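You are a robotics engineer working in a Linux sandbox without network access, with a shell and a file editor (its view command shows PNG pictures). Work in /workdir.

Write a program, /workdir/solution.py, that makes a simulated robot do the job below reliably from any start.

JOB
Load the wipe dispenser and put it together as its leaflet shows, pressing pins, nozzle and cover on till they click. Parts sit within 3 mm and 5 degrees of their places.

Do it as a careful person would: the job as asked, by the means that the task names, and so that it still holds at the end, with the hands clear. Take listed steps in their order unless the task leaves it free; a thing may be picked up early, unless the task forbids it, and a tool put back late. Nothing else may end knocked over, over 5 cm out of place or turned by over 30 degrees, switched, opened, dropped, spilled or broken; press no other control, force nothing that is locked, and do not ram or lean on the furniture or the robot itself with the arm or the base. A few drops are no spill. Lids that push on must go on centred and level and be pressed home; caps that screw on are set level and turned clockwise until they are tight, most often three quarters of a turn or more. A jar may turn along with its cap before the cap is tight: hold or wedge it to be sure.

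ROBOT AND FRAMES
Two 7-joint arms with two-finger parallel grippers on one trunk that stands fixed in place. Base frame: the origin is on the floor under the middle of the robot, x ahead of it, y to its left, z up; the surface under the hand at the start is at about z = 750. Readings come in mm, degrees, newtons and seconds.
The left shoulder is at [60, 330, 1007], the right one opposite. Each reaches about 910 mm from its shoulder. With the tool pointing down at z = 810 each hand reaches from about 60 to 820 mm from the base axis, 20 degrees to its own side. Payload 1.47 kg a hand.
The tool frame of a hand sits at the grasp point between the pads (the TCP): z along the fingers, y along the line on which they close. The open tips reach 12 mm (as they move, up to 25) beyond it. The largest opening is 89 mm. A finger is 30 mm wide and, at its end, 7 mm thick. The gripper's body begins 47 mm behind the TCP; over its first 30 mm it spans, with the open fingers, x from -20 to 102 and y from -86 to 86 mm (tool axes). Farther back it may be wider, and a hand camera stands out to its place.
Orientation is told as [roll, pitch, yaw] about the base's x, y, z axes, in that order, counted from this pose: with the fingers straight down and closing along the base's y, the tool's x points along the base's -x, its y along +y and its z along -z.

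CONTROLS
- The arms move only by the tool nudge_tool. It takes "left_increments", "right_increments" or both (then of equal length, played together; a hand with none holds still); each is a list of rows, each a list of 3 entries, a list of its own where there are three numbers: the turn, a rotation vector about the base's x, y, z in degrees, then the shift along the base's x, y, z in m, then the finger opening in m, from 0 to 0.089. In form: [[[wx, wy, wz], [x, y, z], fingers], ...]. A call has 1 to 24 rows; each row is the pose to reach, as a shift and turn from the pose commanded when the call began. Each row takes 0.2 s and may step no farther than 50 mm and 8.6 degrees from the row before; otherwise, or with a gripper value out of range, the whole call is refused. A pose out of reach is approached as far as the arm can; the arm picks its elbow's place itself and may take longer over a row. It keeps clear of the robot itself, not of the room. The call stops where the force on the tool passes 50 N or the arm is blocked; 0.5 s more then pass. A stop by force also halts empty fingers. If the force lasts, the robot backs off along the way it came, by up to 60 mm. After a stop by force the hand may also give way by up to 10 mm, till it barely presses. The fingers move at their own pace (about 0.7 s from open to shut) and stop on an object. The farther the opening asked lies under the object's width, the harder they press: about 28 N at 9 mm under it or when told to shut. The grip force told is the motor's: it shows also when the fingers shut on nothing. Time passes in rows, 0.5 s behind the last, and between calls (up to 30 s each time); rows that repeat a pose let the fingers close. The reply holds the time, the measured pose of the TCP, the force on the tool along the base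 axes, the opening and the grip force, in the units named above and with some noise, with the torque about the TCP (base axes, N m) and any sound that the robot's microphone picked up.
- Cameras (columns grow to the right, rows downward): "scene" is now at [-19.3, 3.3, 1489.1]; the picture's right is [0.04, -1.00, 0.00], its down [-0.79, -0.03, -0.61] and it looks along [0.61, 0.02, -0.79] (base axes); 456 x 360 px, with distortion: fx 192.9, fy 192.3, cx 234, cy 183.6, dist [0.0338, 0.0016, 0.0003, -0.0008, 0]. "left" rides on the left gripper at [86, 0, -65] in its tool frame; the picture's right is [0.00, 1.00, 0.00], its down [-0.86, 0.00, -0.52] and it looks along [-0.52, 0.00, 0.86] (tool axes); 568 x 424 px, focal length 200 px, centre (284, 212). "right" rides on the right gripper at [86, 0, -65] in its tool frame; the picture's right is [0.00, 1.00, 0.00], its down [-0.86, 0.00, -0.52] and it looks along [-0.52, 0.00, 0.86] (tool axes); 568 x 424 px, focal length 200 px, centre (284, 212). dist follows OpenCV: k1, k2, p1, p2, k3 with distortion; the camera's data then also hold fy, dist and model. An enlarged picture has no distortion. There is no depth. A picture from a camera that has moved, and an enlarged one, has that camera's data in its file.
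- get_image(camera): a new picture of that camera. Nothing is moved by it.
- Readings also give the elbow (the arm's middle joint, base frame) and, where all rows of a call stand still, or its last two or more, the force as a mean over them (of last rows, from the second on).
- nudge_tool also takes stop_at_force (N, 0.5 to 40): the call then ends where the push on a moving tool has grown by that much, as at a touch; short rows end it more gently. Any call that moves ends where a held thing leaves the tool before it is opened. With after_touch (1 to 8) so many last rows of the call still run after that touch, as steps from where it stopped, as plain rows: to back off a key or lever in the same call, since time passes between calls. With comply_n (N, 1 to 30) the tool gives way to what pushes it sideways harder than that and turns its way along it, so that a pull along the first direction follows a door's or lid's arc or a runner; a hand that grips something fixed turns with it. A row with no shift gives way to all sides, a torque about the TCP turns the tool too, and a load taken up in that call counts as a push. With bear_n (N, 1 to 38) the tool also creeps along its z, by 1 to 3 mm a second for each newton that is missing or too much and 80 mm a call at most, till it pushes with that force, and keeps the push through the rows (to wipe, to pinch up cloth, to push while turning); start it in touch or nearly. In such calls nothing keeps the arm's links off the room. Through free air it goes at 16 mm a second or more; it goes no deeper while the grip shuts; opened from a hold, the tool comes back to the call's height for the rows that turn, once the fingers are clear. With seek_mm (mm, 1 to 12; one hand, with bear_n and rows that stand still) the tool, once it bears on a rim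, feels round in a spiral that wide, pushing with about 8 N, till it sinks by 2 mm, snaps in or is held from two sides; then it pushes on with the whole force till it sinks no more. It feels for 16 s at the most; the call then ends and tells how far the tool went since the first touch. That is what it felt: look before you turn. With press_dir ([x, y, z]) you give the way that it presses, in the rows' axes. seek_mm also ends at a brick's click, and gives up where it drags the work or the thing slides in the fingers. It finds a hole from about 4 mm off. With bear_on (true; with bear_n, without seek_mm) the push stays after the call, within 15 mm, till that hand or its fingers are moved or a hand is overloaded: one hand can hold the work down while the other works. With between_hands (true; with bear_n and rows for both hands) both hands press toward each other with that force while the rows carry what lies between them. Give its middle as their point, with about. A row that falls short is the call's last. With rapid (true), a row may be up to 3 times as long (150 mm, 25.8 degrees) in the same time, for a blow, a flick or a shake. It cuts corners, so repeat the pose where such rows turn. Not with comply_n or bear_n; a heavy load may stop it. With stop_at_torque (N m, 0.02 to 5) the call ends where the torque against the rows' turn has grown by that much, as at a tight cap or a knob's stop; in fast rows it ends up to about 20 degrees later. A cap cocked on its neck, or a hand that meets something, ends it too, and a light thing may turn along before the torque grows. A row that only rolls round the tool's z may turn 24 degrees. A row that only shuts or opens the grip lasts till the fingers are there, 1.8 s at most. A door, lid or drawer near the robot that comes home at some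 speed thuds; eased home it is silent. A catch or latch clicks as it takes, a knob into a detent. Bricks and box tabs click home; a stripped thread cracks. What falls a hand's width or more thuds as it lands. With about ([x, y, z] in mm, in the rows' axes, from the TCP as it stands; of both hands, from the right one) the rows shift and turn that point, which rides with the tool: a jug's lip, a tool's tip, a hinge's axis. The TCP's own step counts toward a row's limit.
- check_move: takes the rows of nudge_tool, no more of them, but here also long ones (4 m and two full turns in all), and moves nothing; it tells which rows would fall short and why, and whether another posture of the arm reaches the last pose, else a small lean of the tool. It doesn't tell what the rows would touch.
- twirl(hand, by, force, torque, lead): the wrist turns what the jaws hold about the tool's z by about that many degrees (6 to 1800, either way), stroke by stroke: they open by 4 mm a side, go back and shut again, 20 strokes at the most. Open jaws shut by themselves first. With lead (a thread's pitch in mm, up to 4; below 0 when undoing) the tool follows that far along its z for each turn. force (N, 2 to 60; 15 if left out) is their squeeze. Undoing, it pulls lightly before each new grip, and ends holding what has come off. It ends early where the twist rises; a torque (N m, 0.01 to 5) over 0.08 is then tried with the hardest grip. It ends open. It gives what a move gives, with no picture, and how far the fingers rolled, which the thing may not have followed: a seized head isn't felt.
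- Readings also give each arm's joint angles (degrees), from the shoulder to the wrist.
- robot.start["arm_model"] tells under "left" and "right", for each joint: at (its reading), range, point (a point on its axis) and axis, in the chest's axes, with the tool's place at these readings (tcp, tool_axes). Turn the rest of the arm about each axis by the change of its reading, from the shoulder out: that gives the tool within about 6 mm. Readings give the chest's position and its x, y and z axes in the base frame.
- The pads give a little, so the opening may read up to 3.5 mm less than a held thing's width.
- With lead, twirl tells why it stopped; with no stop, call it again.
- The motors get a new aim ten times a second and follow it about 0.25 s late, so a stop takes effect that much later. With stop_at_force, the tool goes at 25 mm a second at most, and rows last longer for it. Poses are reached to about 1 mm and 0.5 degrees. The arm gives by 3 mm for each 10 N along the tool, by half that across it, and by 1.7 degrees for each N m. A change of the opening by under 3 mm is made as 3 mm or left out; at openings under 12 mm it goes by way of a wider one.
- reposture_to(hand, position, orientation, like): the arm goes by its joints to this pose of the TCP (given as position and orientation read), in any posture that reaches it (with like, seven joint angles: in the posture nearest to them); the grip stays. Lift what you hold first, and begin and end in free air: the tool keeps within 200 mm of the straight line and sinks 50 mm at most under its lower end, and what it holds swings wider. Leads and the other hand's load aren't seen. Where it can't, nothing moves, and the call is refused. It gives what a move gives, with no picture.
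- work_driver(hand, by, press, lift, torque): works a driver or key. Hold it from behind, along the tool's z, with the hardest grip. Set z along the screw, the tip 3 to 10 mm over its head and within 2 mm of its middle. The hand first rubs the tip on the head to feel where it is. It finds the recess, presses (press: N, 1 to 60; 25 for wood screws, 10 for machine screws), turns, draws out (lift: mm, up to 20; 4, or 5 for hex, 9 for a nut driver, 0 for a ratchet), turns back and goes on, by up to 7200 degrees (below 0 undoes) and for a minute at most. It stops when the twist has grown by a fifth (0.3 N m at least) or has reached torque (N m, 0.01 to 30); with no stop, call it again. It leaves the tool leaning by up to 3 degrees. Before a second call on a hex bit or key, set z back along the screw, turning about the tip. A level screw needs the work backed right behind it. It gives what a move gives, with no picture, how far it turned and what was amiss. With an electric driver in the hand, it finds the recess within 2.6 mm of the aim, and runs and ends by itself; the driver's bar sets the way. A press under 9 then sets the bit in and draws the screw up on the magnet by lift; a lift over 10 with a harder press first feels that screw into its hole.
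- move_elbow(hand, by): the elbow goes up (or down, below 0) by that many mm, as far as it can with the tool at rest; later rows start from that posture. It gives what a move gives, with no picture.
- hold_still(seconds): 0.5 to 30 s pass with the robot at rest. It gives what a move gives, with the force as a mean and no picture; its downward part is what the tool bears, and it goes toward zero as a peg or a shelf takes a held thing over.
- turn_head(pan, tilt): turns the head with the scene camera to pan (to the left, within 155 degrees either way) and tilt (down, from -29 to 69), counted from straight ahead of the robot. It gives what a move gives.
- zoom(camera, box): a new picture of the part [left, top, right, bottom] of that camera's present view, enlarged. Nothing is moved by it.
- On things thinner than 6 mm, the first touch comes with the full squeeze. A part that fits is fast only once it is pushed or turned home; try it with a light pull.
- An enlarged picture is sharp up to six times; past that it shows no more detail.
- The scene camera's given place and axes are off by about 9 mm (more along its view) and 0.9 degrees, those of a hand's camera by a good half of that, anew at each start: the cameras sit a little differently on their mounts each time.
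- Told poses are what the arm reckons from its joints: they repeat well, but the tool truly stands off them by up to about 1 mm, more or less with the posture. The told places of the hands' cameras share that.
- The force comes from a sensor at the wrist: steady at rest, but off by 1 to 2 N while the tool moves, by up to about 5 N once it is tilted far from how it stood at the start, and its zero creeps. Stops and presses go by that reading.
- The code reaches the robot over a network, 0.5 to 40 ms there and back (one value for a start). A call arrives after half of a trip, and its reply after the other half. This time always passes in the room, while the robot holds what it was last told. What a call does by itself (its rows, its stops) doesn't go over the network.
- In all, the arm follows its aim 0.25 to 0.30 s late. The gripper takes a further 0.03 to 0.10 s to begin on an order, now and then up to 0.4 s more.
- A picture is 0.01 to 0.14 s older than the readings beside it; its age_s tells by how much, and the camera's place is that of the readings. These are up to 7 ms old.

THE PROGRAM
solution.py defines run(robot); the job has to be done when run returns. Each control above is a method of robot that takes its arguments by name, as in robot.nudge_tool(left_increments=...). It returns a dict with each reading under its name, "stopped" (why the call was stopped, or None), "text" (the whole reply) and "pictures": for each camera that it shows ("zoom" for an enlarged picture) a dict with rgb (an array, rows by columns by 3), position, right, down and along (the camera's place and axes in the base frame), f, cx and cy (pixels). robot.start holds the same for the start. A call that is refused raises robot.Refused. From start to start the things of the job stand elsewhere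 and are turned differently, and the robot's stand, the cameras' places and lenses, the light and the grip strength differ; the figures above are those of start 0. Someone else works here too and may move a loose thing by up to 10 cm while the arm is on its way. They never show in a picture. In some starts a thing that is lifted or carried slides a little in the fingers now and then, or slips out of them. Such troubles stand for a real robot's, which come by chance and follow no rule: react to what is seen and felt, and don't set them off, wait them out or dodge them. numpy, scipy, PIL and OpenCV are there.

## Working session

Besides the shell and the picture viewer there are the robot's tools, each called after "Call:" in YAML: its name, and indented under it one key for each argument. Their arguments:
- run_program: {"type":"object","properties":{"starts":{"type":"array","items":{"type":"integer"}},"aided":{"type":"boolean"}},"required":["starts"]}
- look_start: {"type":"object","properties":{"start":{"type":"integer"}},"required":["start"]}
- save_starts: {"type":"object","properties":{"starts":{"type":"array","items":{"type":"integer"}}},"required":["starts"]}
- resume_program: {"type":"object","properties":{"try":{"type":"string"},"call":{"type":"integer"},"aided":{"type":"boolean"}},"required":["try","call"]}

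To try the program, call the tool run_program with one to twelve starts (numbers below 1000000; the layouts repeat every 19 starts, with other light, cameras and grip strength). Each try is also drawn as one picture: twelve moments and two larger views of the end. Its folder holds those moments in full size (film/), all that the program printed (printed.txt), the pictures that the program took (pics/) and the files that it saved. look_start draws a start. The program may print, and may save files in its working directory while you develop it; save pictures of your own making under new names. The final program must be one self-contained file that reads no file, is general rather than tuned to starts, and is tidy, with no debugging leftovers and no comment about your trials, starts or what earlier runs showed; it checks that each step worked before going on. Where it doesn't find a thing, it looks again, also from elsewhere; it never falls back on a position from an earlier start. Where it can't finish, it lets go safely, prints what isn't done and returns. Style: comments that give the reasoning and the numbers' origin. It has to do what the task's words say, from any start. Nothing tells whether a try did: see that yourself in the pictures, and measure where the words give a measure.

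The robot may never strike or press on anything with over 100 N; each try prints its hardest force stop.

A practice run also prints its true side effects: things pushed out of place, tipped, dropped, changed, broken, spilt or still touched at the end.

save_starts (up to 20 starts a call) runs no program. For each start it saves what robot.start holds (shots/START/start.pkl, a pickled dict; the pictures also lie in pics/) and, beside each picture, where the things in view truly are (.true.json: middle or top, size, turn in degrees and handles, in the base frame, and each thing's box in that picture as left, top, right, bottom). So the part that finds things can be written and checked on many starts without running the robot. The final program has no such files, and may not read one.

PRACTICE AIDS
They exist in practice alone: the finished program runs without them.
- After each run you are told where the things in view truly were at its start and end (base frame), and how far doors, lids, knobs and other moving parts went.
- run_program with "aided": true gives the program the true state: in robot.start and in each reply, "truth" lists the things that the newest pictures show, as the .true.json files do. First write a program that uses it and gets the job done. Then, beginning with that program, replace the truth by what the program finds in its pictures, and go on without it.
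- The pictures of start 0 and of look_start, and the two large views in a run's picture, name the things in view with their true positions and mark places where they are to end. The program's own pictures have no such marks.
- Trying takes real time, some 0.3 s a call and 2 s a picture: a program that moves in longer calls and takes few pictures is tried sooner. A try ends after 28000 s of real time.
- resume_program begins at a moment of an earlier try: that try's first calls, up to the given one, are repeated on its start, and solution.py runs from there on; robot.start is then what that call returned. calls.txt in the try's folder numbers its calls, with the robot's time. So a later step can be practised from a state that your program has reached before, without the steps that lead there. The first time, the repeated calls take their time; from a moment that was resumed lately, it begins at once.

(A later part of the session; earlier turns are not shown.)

```bash
cd /workdir; cat src/e_scene.py src/f_find.py
```

```text
# ---------------------------------------------------------------- the scene and free ways

class Part:
    """A part of the kit. Its pose is told in the frame of its holder: the case once it is
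    set in, an arm while it is carried, and the base frame (no holder) while it lies loose."""

    def __init__(self, shape, T):
        self.shape, self.local, self.holder = shape, T, None

    @property
    def pose(self):
        if self.holder is None:
            return self.local
        return (self.holder.tool if isinstance(self.holder, Arm) else self.holder.pose) @ self.local

    def put(self, T, holder=None):
        self.holder, self.local = holder, np.eye(4)
        self.local = inverse(self.pose) @ T
        self.local[:3, :3] = Rotation.from_matrix(self.local[:3, :3]).as_matrix()  # no drift in scale

    @property
    def middle(self):
        return apply(self.pose, self.shape.middle)


def gap(points, solids, most):
    """The least distance from the points to the solids, up to `most`."""
    low, high = points.min(0) - most, points.max(0) + most
    for shape, T in solids:
        middle = apply(T, shape.middle)
        if norm(np.clip(middle, low, high) - middle) < shape.span:
            most = min(most, shape.distance(T, points).min())
    return most


AMPLE = 15.0  # a gap that needs no more care


class Scene:
    """What is known of the room, and the poses and ways that are free in it."""

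    def __init__(self, arms):
        self.arms, self.board, self.parts = arms, None, []
        self.case, self.lid = None, None  # the lid once it is on
        self.active = None  # the arm that is out; the other one waits

    def loose(self, shape=None):
        return [p for p in self.parts if p.holder is None and p is not self.case
                and p.shape is (shape or p.shape)]

    def inset(self, at):
        """How far a point lies inside the board's edges."""
        return (BOARD.size[:2] / 2 - np.abs(apply(inverse(self.board), at)[:2])).min()

    def ground(self):
        if self.board is None:
            return [(TABLE, pose((0, 0, TABLE_TOP)))]
        return [(BOARD, self.board), (TABLE, raised(self.board, -BOARD_THICKNESS))]

    def things(self, but=()):
        """The parts that are not in a hand, and the fixtures on the board."""
        solids = [(p.shape, p.pose) for p in self.parts
                  if p not in but and not isinstance(p.holder, Arm)]
        if self.board is not None:
            solids += [(RACK, self.board @ RACK_ON_BOARD), (STANDS, self.board)]
        return solids

    def assembly(self):
        return [(p.shape, p.pose) for p in self.parts if self.case in (p, p.holder)]

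    def screens(self, but=()):
        """What may hide a part. The board counts as lower, to leave the parts on it their foot."""
        return self.things(but) + [(BOARD, raised(self.board, -1.5))]

    def walls(self):
        if self.board is None:
            return []
        return [(LEAFLET, self.board @ LEAFLET_ON_BOARD), (CLUTTER, self.board)]

    def other(self, arm):
        """The solids of the other arm. If that one is out, it is parked before this one moves."""
        other = next(a for a in self.arms if a is not arm)
        parked = other is self.active
        return other.chain.solids(tuple(other.rest_joints if parked else other.joints),
                                  89 if parked else round(other.opening))

    def room(self, arm, T, joints, opening, but=(), load=None, skim=False):
        """The free room around a hand at T, less what each of its parts should keep anyway.

        The fingers are modelled closely, and with `skim` they may come as near to the level
        ground as they like; palm and links are known less well. The robot itself refuses to
        bring its arms within some 10 mm of each other, so they keep 20 mm apart."""
        things, ground, other = self.things(but) + self.walls(), self.ground(), self.other(arm)
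        tips, palm = apply(T, finger_points(round(opening))), apply(T, PALM_POINTS)
        links, own = arm.chain.links(joints), [(SHOULDER, pose(arm.chain.shoulder))]
        checks = [(tips, things + own, 0), (palm, things + own + ground, 4), (links, things + ground, LINK_RADIUS),
                  (tips, other, 20), (palm, other, 20), (links, other, LINK_RADIUS + 20)]
        if load is not None:
            checks.append((apply(T @ load.local, load.shape.skin), things + ground + other, 0))
        return min(gap(tips, ground, AMPLE) * (100 if skim else 1),
                   *(gap(points, solids, AMPLE + keep) - keep for points, solids, keep in checks))

    def room_at(self, arm, T):
        """The room for the arm as it is, with its load, at T; below 0 if T is hard to reach."""
        joints = arm.chain.solve(T)
        if arm.chain.ease(joints) < 0:
            return -1.0
        return self.room(arm, T, joints, arm.order, load=arm.held)

    def travel(self, arm, target):
        """Moves the arm to target: straight if that is short and free; else up and in as far
        as needed, across by the joints, and down. Low ways come first, as a part may slip."""
        chain, goal = arm.chain, arm.chain.solve(target)
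        if goal is None:
            raise Retry(f'the {arm.side} arm cannot reach that far')

        def room(T, joints):
            return self.room(arm, T, joints, arm.order, load=arm.held)

        def leg(A, B, joints):
            """The room on a straight line, which need not be ampler than at its ends."""
            spare = AMPLE - min(room(A, joints), room(B, joints))
            return min(room(T, joints) for T in line(A, B, 20)) + spare

        if np.abs(goal - arm.joints).max() < 30 and leg(arm.aim, target, goal) > AMPLE - 1:
            return arm.glide(target)
        best, most = None, 3.0
        for height, pull in ((110, 0), (150, 0), (190, 0), (170, 60), (220, 60), (220, 140),
                             (290, 140), (290, 220)):
            vias = []
            for T in (arm.aim, target):
                inward = (chain.shoulder - T[:3, 3]) * (1, 1, 0)
                inward *= np.clip(norm(inward) - 330, 0, pull) / norm(inward)
                vias.append(moved(T, inward + max(TABLE_TOP + height - T[2, 3], 0) * UP))
            first, last = chain.solve(vias[0], arm.joints), chain.solve(vias[1], goal)
            if min(chain.ease(first), chain.ease(last)) < -10:
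                continue
            steps = np.linspace(first, last, int(np.abs(last - first).max() / 5) + 6)
            least = min(leg(arm.aim, vias[0], first), leg(vias[1], target, last),
                        *(room(chain.place(q)[0], q) for q in steps))
            if least > most:
                best, most = (vias, last), least
            if least > AMPLE - 1:
                break
        if best is None:
            raise Retry(f'no free way for the {arm.side} arm')
        (up, over), last = best
        if norm(offset(arm.aim, up)[0]) > 1:
            arm.glide(up)
        arm.swing(over, last)
        arm.glide(target)

    def park(self, arm):
        """Takes an arm out of the way, past the other one wherever that is."""
        active, self.active = self.active, arm
        self.travel(arm, arm.rest)
        self.active = None if active is arm else active


def settle(shape, T, way, under):
    """T slid along the unit vector `way` till the shape rests on the solids under it."""
    T = moved(T, -30 * way)
    for _ in range(12):
        T = moved(T, way * gap(apply(T, shape.skin), under, 30))
    return T


def view_pose(point, distance, yaw, tilt):
    """The tool pose from which the camera sees point 12 degrees off the tool's axis, which is
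    midway between the picture's edge and the fingers. At a tilt of 12 it looks straight down."""
    T = pose(pitch=tilt, yaw=yaw) @ DOWN
    T[:3, 3] = point - apply(T, MOUNT[:3, 3] + distance * pose(pitch=-12)[:3, 2])
    return T
# ---------------------------------------------------------------- finding parts

CELL = 2.0  # mm, of the map onto which pictures are laid


def grid(x, y):
    return np.stack(np.meshgrid(x, y, [0.0]), -1)[:, :, 0]


MAP = grid(np.arange(-500, 500, CELL), np.arange(-300, 300, CELL))


def level(length, width, beyond=np.nan):
    """Heights over the map: 0 in a rectangle round its middle. Where they are NaN, nothing is sought."""
    return np.where((np.abs(MAP[..., :2]) < (length / 2, width / 2)).all(-1), 0, beyond)


GROUND = level(*BOARD.size[:2], -BOARD_THICKNESS) + level(1000, BOARD.size[1] + 2 * TABLE_FRONT + 16)
# The faces by which a part is spotted from above: length, width, corner radius, height, the
# range of its log brightness over the wood's, and the least score. The steel plate mirrors:
# either it is bright, or it looks like the wood and its collar is dark.
FACES = {CASE: [(168, 84, 10, 55, -1.2, 1, 0.25)], LID: [(168, 84, 10, 12, 0, 2, 0.65)],
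         REFILL: [(124, 56, 1, 16, 0.1, 2, 0.7)], PAD: [(127, 57, 1, 16, -1, 1, 0.7)],
         PLATE: [(124, 56, 6, 3, -1, 2, 0.55), (68, 24, 12, 12, -3, -0.35, 0.5)],
         COVER: [(48, 48, 24, 12, -0.55, 1, 0.6)], NOZZLE: [(38, 38, 19, 10, -1.5, 1, 0.45)],
         PIN: [(16, 16, 8, 8, -3, -0.15, 0.3)], WINDOW: [(58, 56, 1, 4, -0.5, 1, 0.5)]}


@lru_cache(maxsize=None)
def stencil(length, width, radius, yaw):
    """A filter that gives the mean over a face less half the mean over a band round it."""
    cells = int((np.hypot(length, width) / 2 + 8) / CELL)
    side = np.arange(-cells, cells + 1) * CELL
    d = Block(length, width, -99, 99, radius).distance(apply(pose(yaw=-yaw), grid(side, side)))
    face, band = d < 0, (d > 2) & (d < 8)
    return (face / face.sum() - 0.5 * band / band.sum()).astype(np.float32)


def tinted(colour, shape, behind):
    """Where colours are those of the shape rather than of what lies behind it.

    Glare and blur draw a tint toward the latter, so only nearness to that counts against it."""
    off, off_behind = (np.linalg.norm(colour[..., :2] - c, axis=-1) for c in (shape.tint, behind))
    return (off < 0.2 + 0.45 * norm(shape.tint)) & (off < 1.2 * off_behind)


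def spots(shot, shape, frame, floor, known=()):
    """Places and headings, best first, where the shape's colour fills a face of its size.

    Searched is the floor, which is told in `frame`, except where known things show."""
    for length, width, radius, height, dark, bright, least in FACES[shape]:
        points = apply(frame, MAP + (height + np.nan_to_num(floor))[..., None] * UP)
        uv = shot.project(points)[0]
        seen = shot.inside(uv) & np.isfinite(floor)
        if not (seen & (floor == 0)).any():
            return
        colour = pick_pixels(shot.colours, uv)
        wood = np.median(colour[seen & (floor == 0)], 0)
        light = (colour[..., 2] - wood[2]) / SHADE
        mask = seen & tinted(colour, shape, wood[:2]) & (light > dark) & (light < bright)
        for other, T in [*shot.screens, *known]:
            mask[mask] = np.isinf(other.crossing(T, shot.camera[:3, 3], points[mask], 2.0))
        yaws = range(0, 180, 6) if length > width else [0]
        scores = np.array([cv2.filter2D(mask.astype(np.float32), -1, stencil(length, width, radius, yaw),
                                        borderType=cv2.BORDER_CONSTANT) for yaw in yaws])
        best, turn = scores.max(0), np.take(yaws, scores.argmax(0))
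        for _ in range(8):
            cell = np.unravel_index(best.argmax(), best.shape)
            if best[cell] < least:
                break
            yield points[cell], heading(frame[:3, 0]) + turn[cell]
            best[np.linalg.norm(MAP - MAP[cell], axis=-1) < max(width, length / 2)] = 0


LEVEL = (30, 30, 0.5, 0.3, 0.3, 30)  # the slack of a thing that lies flat at a known height
TIPPED = (30, 30, 1.5, 15, 15, 30)
ASKEW = (30, 30, 10, 20, 20, 30)  # of one that has come to lie on other things
SLOTTED = (10, 10, 0.5, 5, 2, 3)  # of a window in its holder, in its own axes


def locate(scene, shape, shot, at, yaw, others):
    """The best fitting of the ways in which a part may lie on the ground where the shot shows `at`.

    Returns its pose and the support. The rarer ways have to fit better by their handicap."""
    sight = at - shot.camera[:3, 3]
    sight /= norm(sight)
    local = apply(inverse(scene.board), at)
    grounds = [scene.ground() + [(STANDS, scene.board)] * (shape is PAD)]
    if scene.inset(at) < 25 and shape.span < 45:  # it may lie low behind the board's edge
        grounds.append(scene.ground()[1:])
    if shape is PIN:  # it lies on its head's side, is tipped by 17 degrees onto its tip, or stands on its head
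        ways = [(pose(pitch=pitch, yaw=a), LEVEL, handicap)
                for pitch, handicap in ((90, 0), (73, 0.04)) for a in range(0, 360, 30)]
        ways.append((pose(pitch=180), LEVEL, 0.05))
    else:
        flat = [pose(roll=90, yaw=yaw + a) for a in (0, 90)] if shape is WINDOW else [pose(yaw=yaw)]
        ways = [(moved(A, turn=a * UP), LEVEL, 0) for A in flat for a in ((0,) if shape.round else (0, -4, 4))]
        for axis in np.flatnonzero(np.abs(local[:2]) > BOARD.size[:2] / 2 - 0.6 * shape.span):
            hinge = np.cross(UP, scene.board[:3, axis]) * np.sign(local[axis])  # the board's edge
            ways += [(moved(A, turn=tip * hinge), TIPPED, 0.05) for A in flat for tip in (8, 22, 36)]
    results = [(pose(at), 0.0)]
    for (A, slack, handicap), under in itertools.product(ways, grounds):
        T = moved(A, at - apply(A, shape.middle + 6 * (shape is PIN) * UP))
        T, share = fit(shape, settle(shape, T, sight, under), [shot], slack, others, shift=5 + shape.span / 8)
        if slack is TIPPED:
            T, share = fit(shape, settle(shape, T, sight, under), [shot], slack, others)
        # It can't be inside the board, or in the air before the table.
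        if (gap(apply(T, shape.skin), scene.ground(), 0) > -3.5
                and apply(inverse(scene.board) @ T, shape.middle)[1] > -BOARD.size[1] / 2 - TABLE_FRONT - 3):
            results.append((T, share - handicap))
    return max(results, key=lambda result: result[1])


class Evidence:
    """What a shot tells, on a coarse grid, about a shape whose pose is unknown."""

    STRIDE = 3

    def __init__(self, shot, shape, solids):
        self.shot, camera = shot, shot.camera
        uv = grid(*(np.arange(self.STRIDE / 2, n, self.STRIDE) for n in PICTURE))[..., :2]
        rays = np.dstack([(uv - shot.centre) / shot.f, np.ones(uv.shape[:2])]).reshape(-1, 3)
        solids = [*shot.screens, *solids]
        depths = np.array([s.crossing(T, camera[:3, 3], apply(camera, rays), 0) for s, T in solids])
        nearest, self.depth = depths.argmin(0), depths.min(0).reshape(uv.shape[:2])
        colour = pick_pixels(shot.colours, uv).reshape(-1, 3)
        wood = np.median(colour[np.array([s in (BOARD, TABLE) for s, _ in solids])[nearest], :2], 0)
        behind = np.array([s.tint or wood for s, _ in solids])[nearest]
        # Before a thing of the same colour, the shape's colour proves next to nothing.
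        proof = np.where(np.linalg.norm(behind - shape.tint, axis=1) < 0.15, 0.15, 1)
        self.gain = np.where(tinted(colour, shape, behind), proof, -1).reshape(uv.shape[:2])

    def at(self, points):
        """1 for points that show in the shape's colour, -1 in another, 0 for hidden ones."""
        uv, depth = self.shot.project(points)
        column, row = np.moveaxis(np.clip(uv, 0, PICTURE - 3).astype(int) // self.STRIDE, -1, 0)
        return self.gain[row, column] * (self.shot.inside(uv) & (depth < self.depth[row, column] + 1))


def swarm(shape, shots, solids, centre):
    """Poses, best first, in which the shape covers most of what has its colour in all the shots.

    Searched is every turn and every place within 150 mm of centre and 110 mm over the table.
    The best of many random poses each climb on by random steps that get smaller."""
    views, dice = [Evidence(shot, shape, solids) for shot in shots], np.random.default_rng(0)
    points, normals = shape.surface[0] - shape.middle, shape.surface[1]

    def score(middles, turns):
        world, total = middles[:, None] + points @ turns.swapaxes(1, 2), 0
        for view in views:
            sight = view.shot.camera[:3, 3] - middles
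            # Each point counts by the size at which its patch of the surface shows.
            sight = np.einsum('ij,ijk->ik', sight / np.linalg.norm(sight, axis=1, keepdims=True) ** 3, turns)
            total = total + (view.at(world) * np.maximum(sight @ normals.T, 0)).sum(1)
        return total

    middles = (*centre[:2], TABLE_TOP) + dice.uniform((-150, -150, 0), (150, 150, 110), (300000, 3))
    middles = middles[np.argsort(-sum(view.at(middles) for view in views))[:int(60 * shape.span)]]
    turns = Rotation.from_quat(dice.normal(size=(len(middles), 4))).as_matrix()
    best = np.argsort(-score(middles, turns))[:60]
    middles, turns = middles[best], turns[best]
    for size in np.geomspace(0.3, 0.02, 16):  # of the span, and in radians
        steps = dice.normal(0, size, (len(middles), 30, 6)) * (dice.random((len(middles), 30, 6)) < 0.6)
        steps[:, 0] = 0
        middles = (middles[:, None] + 0.7 * shape.span * steps[..., :3]).reshape(-1, 3)
        turns = Rotation.from_rotvec(steps[..., 3:].reshape(-1, 3)).as_matrix() @ np.repeat(turns, 30, 0)
        scores = score(middles, turns).reshape(-1, 30)
        order = np.argsort(-scores.max(1))[:max(len(scores) - 3, 20)]
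        best = 30 * order + scores.argmax(1)[order]
        middles, turns = middles[best], turns[best]
    for middle, turn in zip(middles, turns):
        T = np.eye(4)
        T[:3] = np.column_stack([turn, middle - turn @ shape.middle])
        yield T


def discover(scene, shape, shots, centre):
    """The pose of a part that may lie anyhow near centre, from shots of several sides, and its support."""
    others = scene.screens()
    solids = scene.things() + scene.ground() + [(LEAFLET, scene.board @ LEAFLET_ON_BOARD)]
    best = (None, 0.0)
    for T in swarm(shape, shots, solids + [(BEYOND, scene.board)], centre):
        T = fit(shape, T, shots, ASKEW, others, 2 + shape.span / 15)[0]
        share = np.median([support(shape, T, shot, others, 1.0) or 0.0 for shot in shots])
        if share > best[1] and -3.5 < gap(apply(T, shape.skin), solids, 9) < 5:  # it rests on something
            best = (T, share)
        if best[1] > 0.92:
            break
    T = best[0]
    if shape in SLABS and T is not None and T[2, 2] < 0:  # both its sides are alike
        best = (T @ pose(shape.middle * 2, roll=180), best[1])
    return best
```

```bash
cd /workdir; cat src/g_plan.py
```

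```text
# ---------------------------------------------------------------- grasps and plans

class Grasp:
    """A pinch across a part; `tool` is the tool's pose in the part's frame.

    end: the middle of the fingertips, along the part's x and over its origin.
    tilt: about the line on which they close.  twin: the hand is turned half round.
    play: how much wider than the part they stand on the way in.
    frame: the frame in which these are told, if not the part's own.
    short: how far over its seat the part has to be let go. None if it can't be set in
    with this grasp, which then only serves to lay it down anew."""

    def __init__(self, width, shut, end, tilt, frame=np.eye(4), twin=False, play=16, cost=0.0, short=None):
        self.tool = (frame @ pose((end[0], 0, end[1]), pitch=tilt) @ DOWN
                     @ pose((0, 0, -tip_reach(width)), yaw=180 * twin))
        self.frame, self.width, self.shut, self.wide = frame, width, shut, width + play
        self.short, self.final = short, short is not None
        self.cost = cost + (16 - play) / 4


@lru_cache(maxsize=None)
def grasps(shape):
    """The shape's grasps, cheapest first."""
    def upright(width, shut, low, leans, frames=(np.eye(4),), cost=0, short=0):
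        """leans: pairs of a tilt, taken both ways, and how far the fingertips then move aside to
        stay in the case's cut-outs or on the part. Their lowest corner lies `low` over the origin."""
        return [Grasp(width, shut, (-aside, low + 15 * abs(np.sin(np.radians(tilt)))), tilt, frame,
                      play=play, cost=cost + abs(tilt) / 8 + abs(aside) / 9, short=short)
                for tilt, aside in sorted({(s * t, s * a) for t, a in leans for s in (1, -1)})
                for frame in frames for play in (16, 8)]

    def edges(places, axis):
        """Frames whose z points out of a slab's edge and whose y lies along its thickness."""
        return [pose(at) @ axis @ pose(yaw=yaw) for at in places for yaw in (0, 180)]

    slight, steep = ((0, 0), (10, 5)), ((0, 0), (15, 10), (25, 10))
    # Sponge, wipes and rubber are squeezed with a few newtons only, by aiming just under their width.
    if shape is PAD or shape is REFILL:
        (length, width, height), give, low = shape.size, *((6, 2.5) if shape is PAD else (2, 4))
        found = upright(width, width - give, low, slight)
        # One that has fallen may be free only near an end, or stand on an edge.
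        found += upright(width, width - give, low, (*steep, (42, 10)),
                         [pose((x, 0, 0)) for x in range(-60, 61, 15)], short=None)
        frames = (edges([(x, width / 2 - 16, height / 2) for x in (-45, 0, 45)], pose(roll=-90))
                  + edges([(length / 2 - 18, 0, height / 2)], pose(pitch=90) @ pose(yaw=90)))
        found += upright(height, height - give, 0, steep, frames, 4, short=None)
    elif shape is PLATE:
        found = upright(24, 0, 4.5, (*slight, (20, 5)))
        found += upright(68, 0, 4.5, steep, [pose(yaw=90)], 2, short=None)  # its collar from end to end
    elif shape is WINDOW:
        found = upright(4, 0, 46, slight)
        # Lying flat, it is taken across its width with a corner of each finger, 10 mm from its top.
        # The other corners then meet the case's rim before the window is home.
        for tilt, cost in ((45, 2), (35, 2.5), (55, 3)):
            across, down = 15 * pose(yaw=tilt)[:2, 0]
            found += [Grasp(55, 0, (2.8 - across, 49 - down), -tilt, pose(yaw=90), play=play, cost=cost,
                            short=14 + 2 * down) for play in (16, 8)]
        # To lay it down anew, also from above either way, or by a side edge.
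        for width, yaw in ((55, 90), (59, 0)):
            frames = [pose((0, -2, 29.5), roll=-90) @ pose(yaw=yaw + a) @ pose((x, 0, 0))
                      for a in (0, 180) for x in (0, -14, 14)]
            found += upright(width, 0, 0.4, slight, frames, short=None)
        found += upright(4, 0, 0, steep, edges([(15, 0, 29.5)], pose(pitch=90)), 3, short=None)
    elif shape is LID:
        found = upright(48, 0, 13.5, steep, [pose(yaw=yaw) for yaw in range(0, 180, 15)])
    elif shape is NOZZLE:
        found = upright(38, 33, 9.5, steep, short=3) + upright(38, 33, 5, [(45, 3)], short=None)
    elif shape is COVER:
        found = upright(18, 0, 15.5, steep, short=3) + upright(48, 0, 3, [(45, 3)], short=None)
    else:
        # A pin lies with its x axis down, 8 mm over the ground. To go in, it is held by the head
        # with fingers that lean by 30 to 45 degrees, and so keep off both the ground and the lid.
        found = [Grasp(16, 0, end, tilt, play=play, cost=cost, short=8.5) for play in (16, 8)
                 for end, tilt, cost in (((-3.9, 16), -37, 0), ((-2.5, 17.6), -45, 1), ((-5, 15.3), -30, 0.5))]
        # Standing on its head, it is taken by the shank, at an angle that lets it be laid down.
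        found += [Grasp(7.2, 0, end, tilt, twin=tilt < -135, play=play, cost=1)
                  for play in (16, 8) for end, tilt in (((5, 3), -125), ((-1, 6), -145))]
        # Lying, it can also be taken from above: across the head or from end to end. Between
        # case and rack that takes leaning fingers, and the pin near one of their corners.
        leans = ((0, 0), (0, 10), (0, 13), (15, 4), (15, 12), (30, 7), (30, 13), (42, 8), (42, 13))
        for width, along, yaws, cost in ((16, 20.5, (0, 180), 0), (27, 13.5, (90, -90), 1),
                                         (18, 20.5, (22, -22, 158, -158), 5)):
            frames = [pose((8, 0, along), pitch=-90) @ pose(yaw=yaw) for yaw in yaws]
            found += upright(width, 0, 0.7, leans, frames, cost, short=None)
        shank = [pose((8, 0, along), pitch=-90) @ pose(yaw=yaw) for yaw in (0, 180) for along in (-0.5, -7)]
        found += upright(7.2, 0, 0.7, [(0, 0), (10, 0)], shank, 2, short=None)
    return sorted(found, key=lambda grasp: grasp.cost)


def alike(shape, T):
    """The poses in which a part looks the same as at T. A round one that leans, or lies,
    gets one with its x axis pointing downhill."""
    if shape is WINDOW and T[2, 2] < 0.9:
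        return [T @ end @ pose(yaw=yaw) for end in (pose(), pose((0, 0, 59), roll=180)) for yaw in (0, 180)]
    if not shape.round:
        return [T, T @ pose(yaw=180)]
    spin = heading(-T[2, :2])
    lying = abs(T[2, 2]) < 0.4
    return [T @ pose(yaw=spin + step) for step in range(0, 1 if lying else 360, 15)]


def topples(shape, grasp):
    """A slab that is held by its faces can't be laid flat, only stood aslant and let topple."""
    return shape in SLABS and grasp.width == shape.size.min()


def resting(shape, grasp):
    """How a part is turned when it is laid down."""
    if topples(shape, grasp):
        return pose(roll=25) @ inverse(grasp.frame)
    return {PIN: pose(pitch=90), WINDOW: pose(roll=90)}.get(shape, pose())


def touching(point, lean, side, yaw):
    """The tool pose with the shut fingertips on a point, leaning toward the heading `side`."""
    return (pose(point + 10 * np.sin(np.radians(lean)) * UP, yaw=side) @ pose(pitch=lean)
            @ pose(yaw=yaw) @ DOWN @ pose((0, 0, -tip_reach(0))))


HOVER = 100  # from how far back along the tool a part is first looked at


class Planner:
    """Chooses among arms, grasps and the poses in which a part is alike."""

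    def __init__(self, scene):
        self.scene = scene
        self.failed = []  # (arm, tool pose) pairs that came to nothing, and aren't tried again
        self.taken = []  # places at which something unseen was felt to lie
        self.missed = None  # the arm that found no way in with the present part; the other one is next

    def best(self, arm, poses, openings, but, enough, rise, back=0):
        """Of these tool poses the one with the most room and the easiest reach: (score, pose).

        The hand must be able to come from `back` along its own axis, and to `rise` straight up.
        More room than `enough` counts no more. None if no pose is free."""
        found, most = None, -np.inf
        solved = [(arm.chain.solve(T), T) for T in poses if T[2, 2] < -0.4 and not any(
            a is arm and max(map(norm, offset(T, F))) < 6 for a, F in self.failed)]
        for joints, T in sorted(solved, key=lambda pair: -arm.chain.ease(pair[0])):
            bonus = min(arm.chain.ease(joints), 30) / 8
            if bonus < 0 or enough + bonus <= most:
                break
            room = min(self.scene.room(arm, T, joints, opening, but, skim=True) for opening in openings)
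            if room < 0.5 or min(room, enough) + bonus <= most:
                continue
            way = [raised(T, rise), T @ pose((0, 0, -back))]
            if min(arm.chain.ease(arm.chain.solve(W, joints)) for W in way) < 0:
                continue
            way += [raised(T, 25)] + [T @ pose((0, 0, -d)) for d in (12, 30, 60) if d < back]
            room = min(room, enough, *(self.scene.room(arm, W, joints, max(openings), but, skim=True)
                                       for W in way))
            if room >= 0.5 and room + bonus > most:
                found, most = (room + bonus, T), room + bonus
        return found

    def to_take(self, arm, part, grasp, T=None):
        poses = [A @ grasp.tool for A in alike(part.shape, part.pose if T is None else T)]
        return self.best(arm, poses, (grasp.wide, grasp.width), [part], 6, 60, HOVER)

    def adjust(self, arm, part, grasp, planned, noise):
        """The planned tool pose, moved along with a part that was measured anew; None if it isn't
        free. A change of less than `noise` mm and degrees leaves it as free as it was."""
        T = min((A @ grasp.tool for A in alike(part.shape, part.pose)),
                key=lambda T: norm(offset(planned, T)[1]))
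        shift, turn = map(norm, offset(planned, T))
        if max(shift, turn) < noise or (
                turn < 20 and self.best(arm, [T], (grasp.wide, grasp.width), [part], 6, 60, 30)):
            return T
        return None

    def to_put(self, arm, part, tool, width, T):
        """How to let go of a part at T; `tool` is the tool's pose in the part's frame."""
        return self.best(arm, [A @ tool for A in alike(part.shape, T)], (width, width + 8), [part], 3, 72)

    def choose(self, parts, goal, arms=None):
        """The best (part, arm, grasp, tool pose) to pick with: one that also brings the part to
        goal if there is any, else one to lay it down anew."""
        arms = arms or self.scene.arms
        puts = {}
        for direct in (True, False):
            found, most = None, -np.inf
            for grasp, arm, part in itertools.product(grasps(parts[0].shape), arms, parts):
                # The hand on the part's side of the board has the shorter way.
                cost = grasp.cost + norm((part.middle - arm.chain.shoulder)[1]) / 300 + 6 * (arm is self.missed)
                if (direct and not grasp.final) or 9.75 + 6.75 * direct - cost <= most:
                    continue
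                if direct and (arm, grasp) not in puts:
                    puts[arm, grasp] = self.to_put(arm, part, grasp.tool, grasp.width, raised(goal, grasp.short))
                put = puts[arm, grasp] if direct else (0,)
                take = put and 9.75 + put[0] - cost > most and self.to_take(arm, part, grasp)
                if take and take[0] + put[0] - cost > most:
                    found, most = (part, arm, grasp, take[1]), take[0] + put[0] - cost
            if found:
                return found
        return None

    def to_touch(self, part, point, arms, leans=(0,), shift=(0, 0, 0)):
        """The arm and the tool pose that put the shut fingertips on a point, free to move on by shift."""
        arms = sorted(arms, key=lambda a: a is not self.scene.active)
        for lean, arm in itertools.product(leans, arms):
            poses = [touching(point, lean, side, yaw) for side in range(0, 360, 45 if lean else 360)
                     for yaw in range(0, 360, 30 if lean else 20)]
            while found := self.best(arm, poses, (0,), [part], 6, 60):
                if all(self.best(arm, [moved(found[1], np.multiply(k, shift))], (0,), [part], 1, 60)
                       for k in (1, 0.5)):
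                    return arm, found[1]
                poses = [T for T in poses if T is not found[1]]
        return None

    def to_steady(self, pin):
        """The arm and the tool pose that hold the lid down between its collar and the far pins,
        leaning away from the hand that presses this one. None if there is no such pose."""
        scene = self.scene
        end = np.sign(pin.local[0, 3])
        point, away = apply(scene.case.pose, (-48 * end, 0, LID_TOP)), -end * scene.case.pose[:3, 0]
        arm = max(scene.arms, key=lambda a: a.chain.shoulder @ away)
        for lean in (30, 20, 40):
            poses = [touching(point, lean, heading(away), yaw) for yaw in (90, 110, 180, 250, 270)]
            if found := self.best(arm, poses, (0,), [scene.lid], 6, 60):
                return arm, found[1]
        return None

    def to_drag(self, part):
        """How to draw a part by its top into the open and toward the robot: (arm, tool pose, shift), or None."""
        scene, shape = self.scene, part.shape
        others = scene.things([part])
        # If need be, it may push other loose parts aside, but no pin, which would roll away.
        firm = scene.things([part] + [p for p in scene.loose() if p.shape is not PIN])
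        firm.append((LEAFLET, scene.board @ LEAFLET_ON_BOARD))

        def space(shift, solids=firm):
            return gap(apply(moved(part.pose, shift), shape.skin), solids, 50)

        def worth(shift):
            """It is enough if one end gets free. Past x = 600 the arms reach down only in few ways."""
            ends = apply(moved(part.pose, shift), shape.middle + np.outer((-0.4, 0.4), (shape.size[0], 0, 0)))
            return (max(gap(end[None], others, 80) for end in ends) + min(scene.inset(part.middle + shift), 40)
                    + 3 * min(space(shift, others), 0) - norm(shift) / 8 - max(part.middle[0] + shift[0] - 600, 0) / 2)

        # On its way it may graze something by 3 mm: it then turns about the fingertips.
        shifts = [pose(yaw=yaw)[:3, 0] * way for yaw in range(0, 360, 10) for way in (35, 70, 110, 150)]
        shifts = [shift for shift in shifts if scene.inset(part.middle + shift) > 20 and space(shift) > 0
                  and all(space(k * shift) > min(space(0 * UP), 0) - 3 for k in np.linspace(0.1, 0.9, 9))]
        for shift in sorted(shifts, key=worth, reverse=True)[:12]:
            # The lid's middle is open.
            for along in ((0, 40, -40) if shape.span > 60 else (0,))[shape is LID:]:
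                point = apply(part.pose, shape.middle + (along, 0, 0))
                point[2] += 100 * (1 - shape.crossing(part.pose, point + 100 * UP, point[None], 0.1)[0])
                if touch := self.to_touch(part, point, scene.arms, (0, 15, 30), shift):
                    return (*touch, shift)
        return None

    def stopover(self, arm, part, grasp, goal):
        """A tool pose at which to lay the held part on the board, so that it can be taken to goal
        from there; failing that, any free one."""
        scene, shape, tool, width = self.scene, part.shape, inverse(part.local), grasp.width
        rest = resting(shape, grasp)
        if shape is PIN:  # spun so that the fingers stand level on either side
            tool = pose(yaw=-heading(tool[:2, 2])) @ tool
        finals = [g for g in grasps(shape) if g.final and g.wide == g.width + 16][:6]
        finals = [(a, g) for a in scene.arms for g in finals
                  if self.to_put(a, part, g.tool, g.width, raised(goal, g.short))]
        finals = [(a, g) for a, g in finals if a is not self.missed] or finals
        things, margin = scene.things(), shape.span + 15
        places = grid(np.arange(-240, 241, 40), np.linspace(margin - 160, 160 - margin, 7)).reshape(-1, 3)
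        places = [at for at in apply(scene.board, places)
                  if all(norm((at - point)[:2]) > margin + 40 for point in self.taken)]
        places.sort(key=lambda at: (  # roomy ones first, then near ones
            -gap(at[None] + 8 * UP, things, margin + 20), norm((at - part.middle)[:2])))
        spare = None
        for at in places[:14]:
            for yaw in range(0, 360, 360 if shape.round and shape is not PIN else 30):
                T = pose(yaw=yaw) @ rest
                T = settle(shape, moved(T, at + 50 * UP - apply(T, shape.middle)), -UP, scene.ground())
                if gap(apply(T, shape.skin), things, AMPLE) < AMPLE:
                    continue
                # Fingers that reach under the part keep it that much off the ground.
                lowest = min(apply(T @ tool, finger_points(round(w)))[:, 2].min() for w in (width, width + 8))
                put = self.to_put(arm, part, tool, width, raised(T, max(at[2] + 0.3 - lowest, 0)))
                if put and (topples(shape, grasp)
                            or any((self.to_take(a, part, g, T) or (0,))[0] > 7 for a, g in finals)):
                    return put[1]
                spare = put[1] if put and spare is None else spare
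        if spare is None:
            raise Retry(f'there is no place to lay the {shape.name} down')
        return spare


# The leaflet's order, with each part's seat in the case's frame. Pad, refills and plate
# stack on the floor; the lid's ribs reach 6 mm, pins 16 mm and the nozzle's plug 8 mm down.
STEPS = [(PAD, pose((0, 0, CASE_FLOOR))), (REFILL, pose((0, 0, CASE_FLOOR + 10))),
         (REFILL, pose((0, 0, CASE_FLOOR + 26))), (PLATE, pose((0, 0, CASE_FLOOR + 42))),
         (WINDOW, pose((0, GROOVE, CASE_FLOOR))), (WINDOW, pose((0, -GROOVE, CASE_FLOOR))),
         (LID, pose((0, 0, CASE_TOP - 6))), *[(PIN, pose((*hole, LID_TOP - 16))) for hole in HOLES],
         (NOZZLE, pose((0, 0, COLLAR_TOP - 8))), (COVER, pose((0, 0, COLLAR_TOP)))]
STANDING = {PIN: 11.5, NOZZLE: 4.5, COVER: 6}  # the parts that click, and how high they stand till then
```

```bash
cd /workdir; cat src/h_eyes.py
```

```text
# ---------------------------------------------------------------- looking around

def around(shape, T, margin):
    """The corners of a box round the shape, `margin` mm wider on each side."""
    corners = np.array(list(itertools.product((-1, 1), repeat=3)))
    return apply(T, shape.middle + corners * (shape.size / 2 + margin))


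class Eyes:
    """Takes the hand cameras where they are needed, and keeps the scene up to date."""

    def __init__(self, scene):
        self.scene = scene
        self.sighting = None  # the first shot of the case, and its pose in that camera's frame
        self.doubts = []  # (shape, point): where a part was lost sight of
        self.hints = []  # (support, shape, point): where one showed, but in no usual pose
        self.rounds = 0  # surveys that left something missing

    def go(self, arm, T):
        """Moves an arm to T. Only one is out at a time."""
        scene = self.scene
        if scene.active not in (None, arm):
            scene.park(scene.active)
        scene.active = arm
        scene.travel(arm, T)

    def view(self, arm, point, distance, yaws, tilts):
        """Aims the camera at a point, from the first free one of these sides. False if none is."""
        side = np.sign(arm.chain.shoulder[1])
        for tilt, yaw in itertools.product(tilts, yaws):
            T = view_pose(point, distance, side * yaw, tilt)
            if self.scene.room_at(arm, T) > 10:
                self.go(arm, T)
                return True
        return False

    def overlook(self, point, distance, yaw, tilts=(12, -5, 28, -22, 40)):
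        """A shot of the surroundings of a point from above, by the nearer free hand, or None."""
        for arm in sorted(self.scene.arms, key=lambda a: (bool(a.held), norm(a.chain.shoulder - point))):
            if self.view(arm, point, distance, yaw + np.array([0, 20, 50, 80, 130]), tilts):
                return arm.look(point + 0.6 * distance * grid((-1, 1), (-1, 1)).reshape(-1, 3))
        return None

    def fit_case(self, shot, T, turns=(0,)):
        """Fits the case in a shot of a camera that may sit up to 18 mm off along its view."""
        sight = shot.camera[:3, 3] - apply(T, CASE.middle)
        best = (T, 0.0)
        for turn, depth in itertools.product(turns, (0, -6, 6, -12, 12, -18, 18)):
            guess = moved(T, depth * sight / norm(sight), turn * UP)
            best = max(best, fit(CASE, guess, [shot], (30, 30, 30, 1, 1, 8), shift=22, reach=4),
                       key=lambda result: result[1])
            if best[1] > 0.9:
                break
        mark(shot, CASE, *best)  #DEV
        return best

    def find_case(self):
        """Looks for the empty case from high above. The board lies under its first place."""
        scene, arm = self.scene, self.scene.arms[0]
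        for x, y, yaw in ((480, 30, 25), (560, 100, 90), (480, -100, 150)):
            below = pose((x, y, TABLE_TOP + BOARD_THICKNESS), yaw=-90)
            if not self.view(arm, below[:3, 3], 470, (yaw, yaw + 20), (12, -5, 28)):
                continue
            for at, yaw in spots(arm.look(), CASE, below, level(1000, 600)):
                T = pose((*at[:2], below[2, 3]), yaw=yaw)
                shot = arm.look(around(CASE, T, 35))
                T, share = self.fit_case(shot, T, (0, -10, 10))
                if share > 0.7:
                    # The case looks the same from both ends; its y is taken to point forward.
                    T = T if T[0, 1] > 0 else T @ pose(yaw=180)
                    scene.case = Part(CASE, levelled(T, below[2, 3]))
                    scene.parts = [scene.case]
                    if self.sighting is None:
                        self.sighting = (shot, inverse(shot.camera) @ T)
                        scene.board = scene.case.pose @ inverse(CASE_ON_BOARD)
                    return
        raise Retry('the case is not to be seen')

    def calibrate(self, arm):
        """The cameras sit some millimetres off their told places, more than the fits allow.
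        Six slanting views of the case from all round show by how much."""
        views, case = [], self.scene.case
        for yaw, tilts in ((25, (-25, -12, 35)), (70, (-22, 35, -10)), (110, (25, 12, -10)),
                           (150, (-22, 40, 28)), (195, (40, 28, -10)), (235, (-22, 35, 12))):
            if self.view(arm, case.middle, 240, (yaw,), tilts):
                shot = arm.look(around(CASE, case.pose, 22))
                T, share = self.fit_case(shot, case.pose)
                if share > 0.7:
                    views.append((shot, T))
        if len(views) >= 4:
            T, scatter = calibrate(arm, views)
            log('calibrated', arm.side, len(views), T, scatter, inverse(MOUNT) @ arm.mount)  #DEV
            if scatter < 0.35:  # twice what the edges' noise gives; more means that the case was moved
                return T
        arm.mount = MOUNT
        raise Retry(f'the {arm.side} camera does not see the case clearly')

    def prepare(self):
        scene = self.scene
        for arm in scene.arms:
            scene.park(arm)
        self.find_case()
        left, right = (self.calibrate(arm) for arm in scene.arms)
        if norm(offset(left, right)[0]) > 5:
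            raise Retry('the case was moved')
        scene.case.put(moved(left, *np.divide(offset(left, right), 2)))
        shot, seen = self.sighting
        first = levelled(shot.camera @ seen, scene.case.pose[2, 3])
        stayed = norm(offset(first, scene.case.pose)[0]) < 6
        log('first sighting', first, stayed)  #DEV
        scene.board = (scene.case.pose if stayed else first) @ inverse(CASE_ON_BOARD)

    def top_shot(self, arm):
        top = self.scene.lid or self.scene.case
        return arm.look(around(top.shape, top.pose, 8), [(arm.held.shape, arm.held.pose)] if arm.held else [])

    def track(self, shots, shift=5):
        """Measures anew where the case stands: by its rim or, once that is on, by the lid."""
        scene = self.scene
        top = scene.lid or scene.case
        seat = inverse(scene.case.pose) @ top.pose
        T, share = fit(top.shape, levelled(scene.case.pose, scene.board[2, 3]) @ seat, shots,
                       (5, 5, 1.5, 0.2, 0.2, 3), scene.things([top, scene.case]), shift=shift)
        for shot in shots: mark(shot, top.shape, T, share)  #DEV
        log('track', T @ inverse(seat), share, len(shots))  #DEV
        if share > 0.6:
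            scene.case.put(T @ inverse(seat))
        return share > 0.6

    def retrieve_case(self):
        """Finds the case after it has been moved."""
        scene = self.scene
        top, last = scene.lid or scene.case, scene.case.pose
        frame = raised(scene.board, top.pose[2, 3] - last[2, 3])
        for yaw in (25, 110, 200):
            shot = self.overlook(top.middle, 330, yaw)
            for at, turn in spots(shot, top.shape, frame, level(900, 400)) if shot else ():
                turn += 180 * (angle(pose(yaw=turn)[:3, 0], last[:3, 0]) > 90)
                for doubt in (0, -7, 7):
                    scene.case.put(pose((*at[:2], last[2, 3]), yaw=turn + doubt))
                    if self.track([shot], 20) and self.track([self.top_shot(shot.arm)]):
                        return
            scene.case.put(last)
        raise Retry('the case is not to be seen')

    def doubt(self, part, radius=0.0):
        """Forgets a part and the loose ones round it; the next survey begins there."""
        self.doubts.append((part.shape, part.middle))
        gone = [part] + [p for p in self.scene.loose() if norm(p.middle - part.middle) < radius]
        self.scene.parts = [p for p in self.scene.parts if p not in gone]

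    def survey(self, wanted, step):
        """Looks on till the loose parts are all known: `wanted` lists their shapes.
        step: the shape and seat of the part that is next to go in."""
        scene = self.scene
        doubts, self.doubts, self.hints = self.doubts, [], []
        for shape, point in doubts:
            self.scan(wanted, (*apply(inverse(scene.board), point)[:2], 280, 25), step)
            self.hunt(wanted, shape, point)
        places = [(200, -20, 370, 25), (-200, -20, 370, 25), (0, -110, 300, 90), (0, 130, 300, 200),
                  *[(x, y, 270, 120) for x in (310, 130, -130, -310) for y in (-110, 90)]]
        if scene.active is scene.arms[0]:
            places[:2] = places[1::-1]
        for place in places:
            self.scan(wanted, place)
        for _, shape, point in sorted(self.hints, key=lambda hint: -hint[0])[:3]:
            self.hunt(wanted, shape, point)
        if step[0] in self.missing(wanted) and self.rounds:  # it may have fallen on or into the case
            self.scan(wanted, (*CASE_ON_BOARD[:2, 3], 280, 25), step)
            self.hunt(wanted, step[0], scene.case.middle)
        self.rounds += bool(self.missing(wanted))

    def missing(self, wanted):
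        """The plate comes first: in part or as a whole it can pass for a window or a refill."""
        shapes = [s for s in dict.fromkeys(wanted) if len(self.scene.loose(s)) < wanted.count(s)]
        return sorted(shapes, key=lambda s: (s is not PLATE, -s.span))

    def register(self, shape, T):
        """Takes a find for a new part, unless it lies in a known one. Only the lid has parts in it."""
        scene = self.scene
        known = [(p.shape, p.pose) for p in scene.parts if p is not scene.lid]
        if gap(apply(T, [shape.middle]), known, 5) > 1.5:
            scene.parts.append(Part(shape, T))
            log('found', shape.name, T)  #DEV

    def scan(self, wanted, place, step=(None, None)):
        """Seeks the missing parts in their usual poses, from over a place (x, y, distance, yaw)."""
        if not self.missing(wanted):
            return
        x, y, distance, yaw = place
        # Other sides give other glare and show what stood hidden.
        shot = self.overlook(apply(self.scene.board, (x, y, 0)), distance, (yaw + 70 * self.rounds) % 210)
        for shape in self.missing(wanted) if shot else ():
            found = self.in_seats(shot, shape, step[1] if shape is step[0] else None)
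            if shape is not WINDOW or PLATE not in self.missing(wanted):
                found = itertools.chain(found, self.on_ground(shot, shape))
            for T in found:
                self.register(shape, T)
                if shape not in self.missing(wanted):
                    break

    def in_case(self, arm, shape, T, but=()):
        """The pose and support of a part that is to stand in the case at about T."""
        model, others, lean = (WINDOW_TOP, (), 0.5) if shape is WINDOW else (shape, self.scene.things(but), 3)
        shot = arm.look(around(model, T, 12))
        T, share = fit(model, T, [shot], (2, 2, 2, lean, lean, 3), others, shift=4)
        mark(shot, model, T, share)  #DEV
        log('in case', inverse(self.scene.case.pose) @ T, share)  #DEV
        return T, share

    def in_seats(self, shot, shape, seat):
        """The poses of windows in their holder, and of a part that has fallen into its seat."""
        scene = self.scene
        for slot in WINDOWS_ON_BOARD * (shape is WINDOW):
            T = scene.board @ slot
            if shot.inside(shot.project(around(shape, T, 0))[0]).all():
                close = shot.arm.look(around(shape, T, 12))
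                T, share = fit(shape, T, [close], SLOTTED, scene.things(), shift=5, axes=T[:3, :3])
                mark(close, shape, T, share)  #DEV
                log('slot', T, share)  #DEV
                if share > 0.7:
                    yield T
        if seat is not None and shot.inside(shot.project(around(shape, scene.case.pose @ seat, 0))[0]).all():
            heights = {STANDING.get(shape, 0) * k for k in (0, 0.5, 1)}
            T, share = max((self.in_case(shot.arm, shape, scene.case.pose @ raised(seat, h)) for h in heights),
                           key=lambda result: result[1])
            if share > 0.7:
                yield T

    def on_ground(self, shot, shape):
        """The poses of parts that lie on the board, on the table or over the edge between them."""
        scene = self.scene
        known = [(p.shape, p.pose) for p in scene.parts] + [(LEAFLET, scene.board @ LEAFLET_ON_BOARD)]
        for at, yaw in spots(shot, shape, scene.board, GROUND, known):
            T, share = locate(scene, shape, shot, at, yaw, scene.screens())
            mark(shot, shape, T, share)  #DEV
            if 0.4 < share < 0.9:  # an enlarged picture settles the doubt
                close = shot.arm.look(around(shape, T, 15))
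                T, share = locate(scene, shape, close, at, heading(T[:3, 0]), scene.screens())
                mark(close, shape, T, share)  #DEV
            log('spot', shape.name, T, share)  #DEV
            if share > (0.7 if self.rounds else 0.8):
                yield T
            else:
                self.hints.append((share, shape, at))

    def hunt(self, wanted, shape, point):
        """Seeks a missing part in any pose near a point: from above, and slanting from two sides."""
        if shape not in self.missing(wanted):
            return
        point = np.array([*point[:2], self.scene.board[2, 3] + 35])
        shots = [self.overlook(point, 250, (yaw + 70 * self.rounds) % 210, tilts)
                 for yaw, tilts in ((25, (-14, 38, -5)), (115, (-14, 38, 28)), (115, (12, 28, -5)))]
        shots = [shot for shot in shots if shot]
        T, share = discover(self.scene, shape, shots, point) if len(shots) > 1 else (None, 0.0)
        log('hunt', shape.name, point, T, share, len(shots))  #DEV
        hunted(self.scene, shape, shots, point, T, share)  #DEV
        if share > 0.7:
            self.register(shape, T)
```

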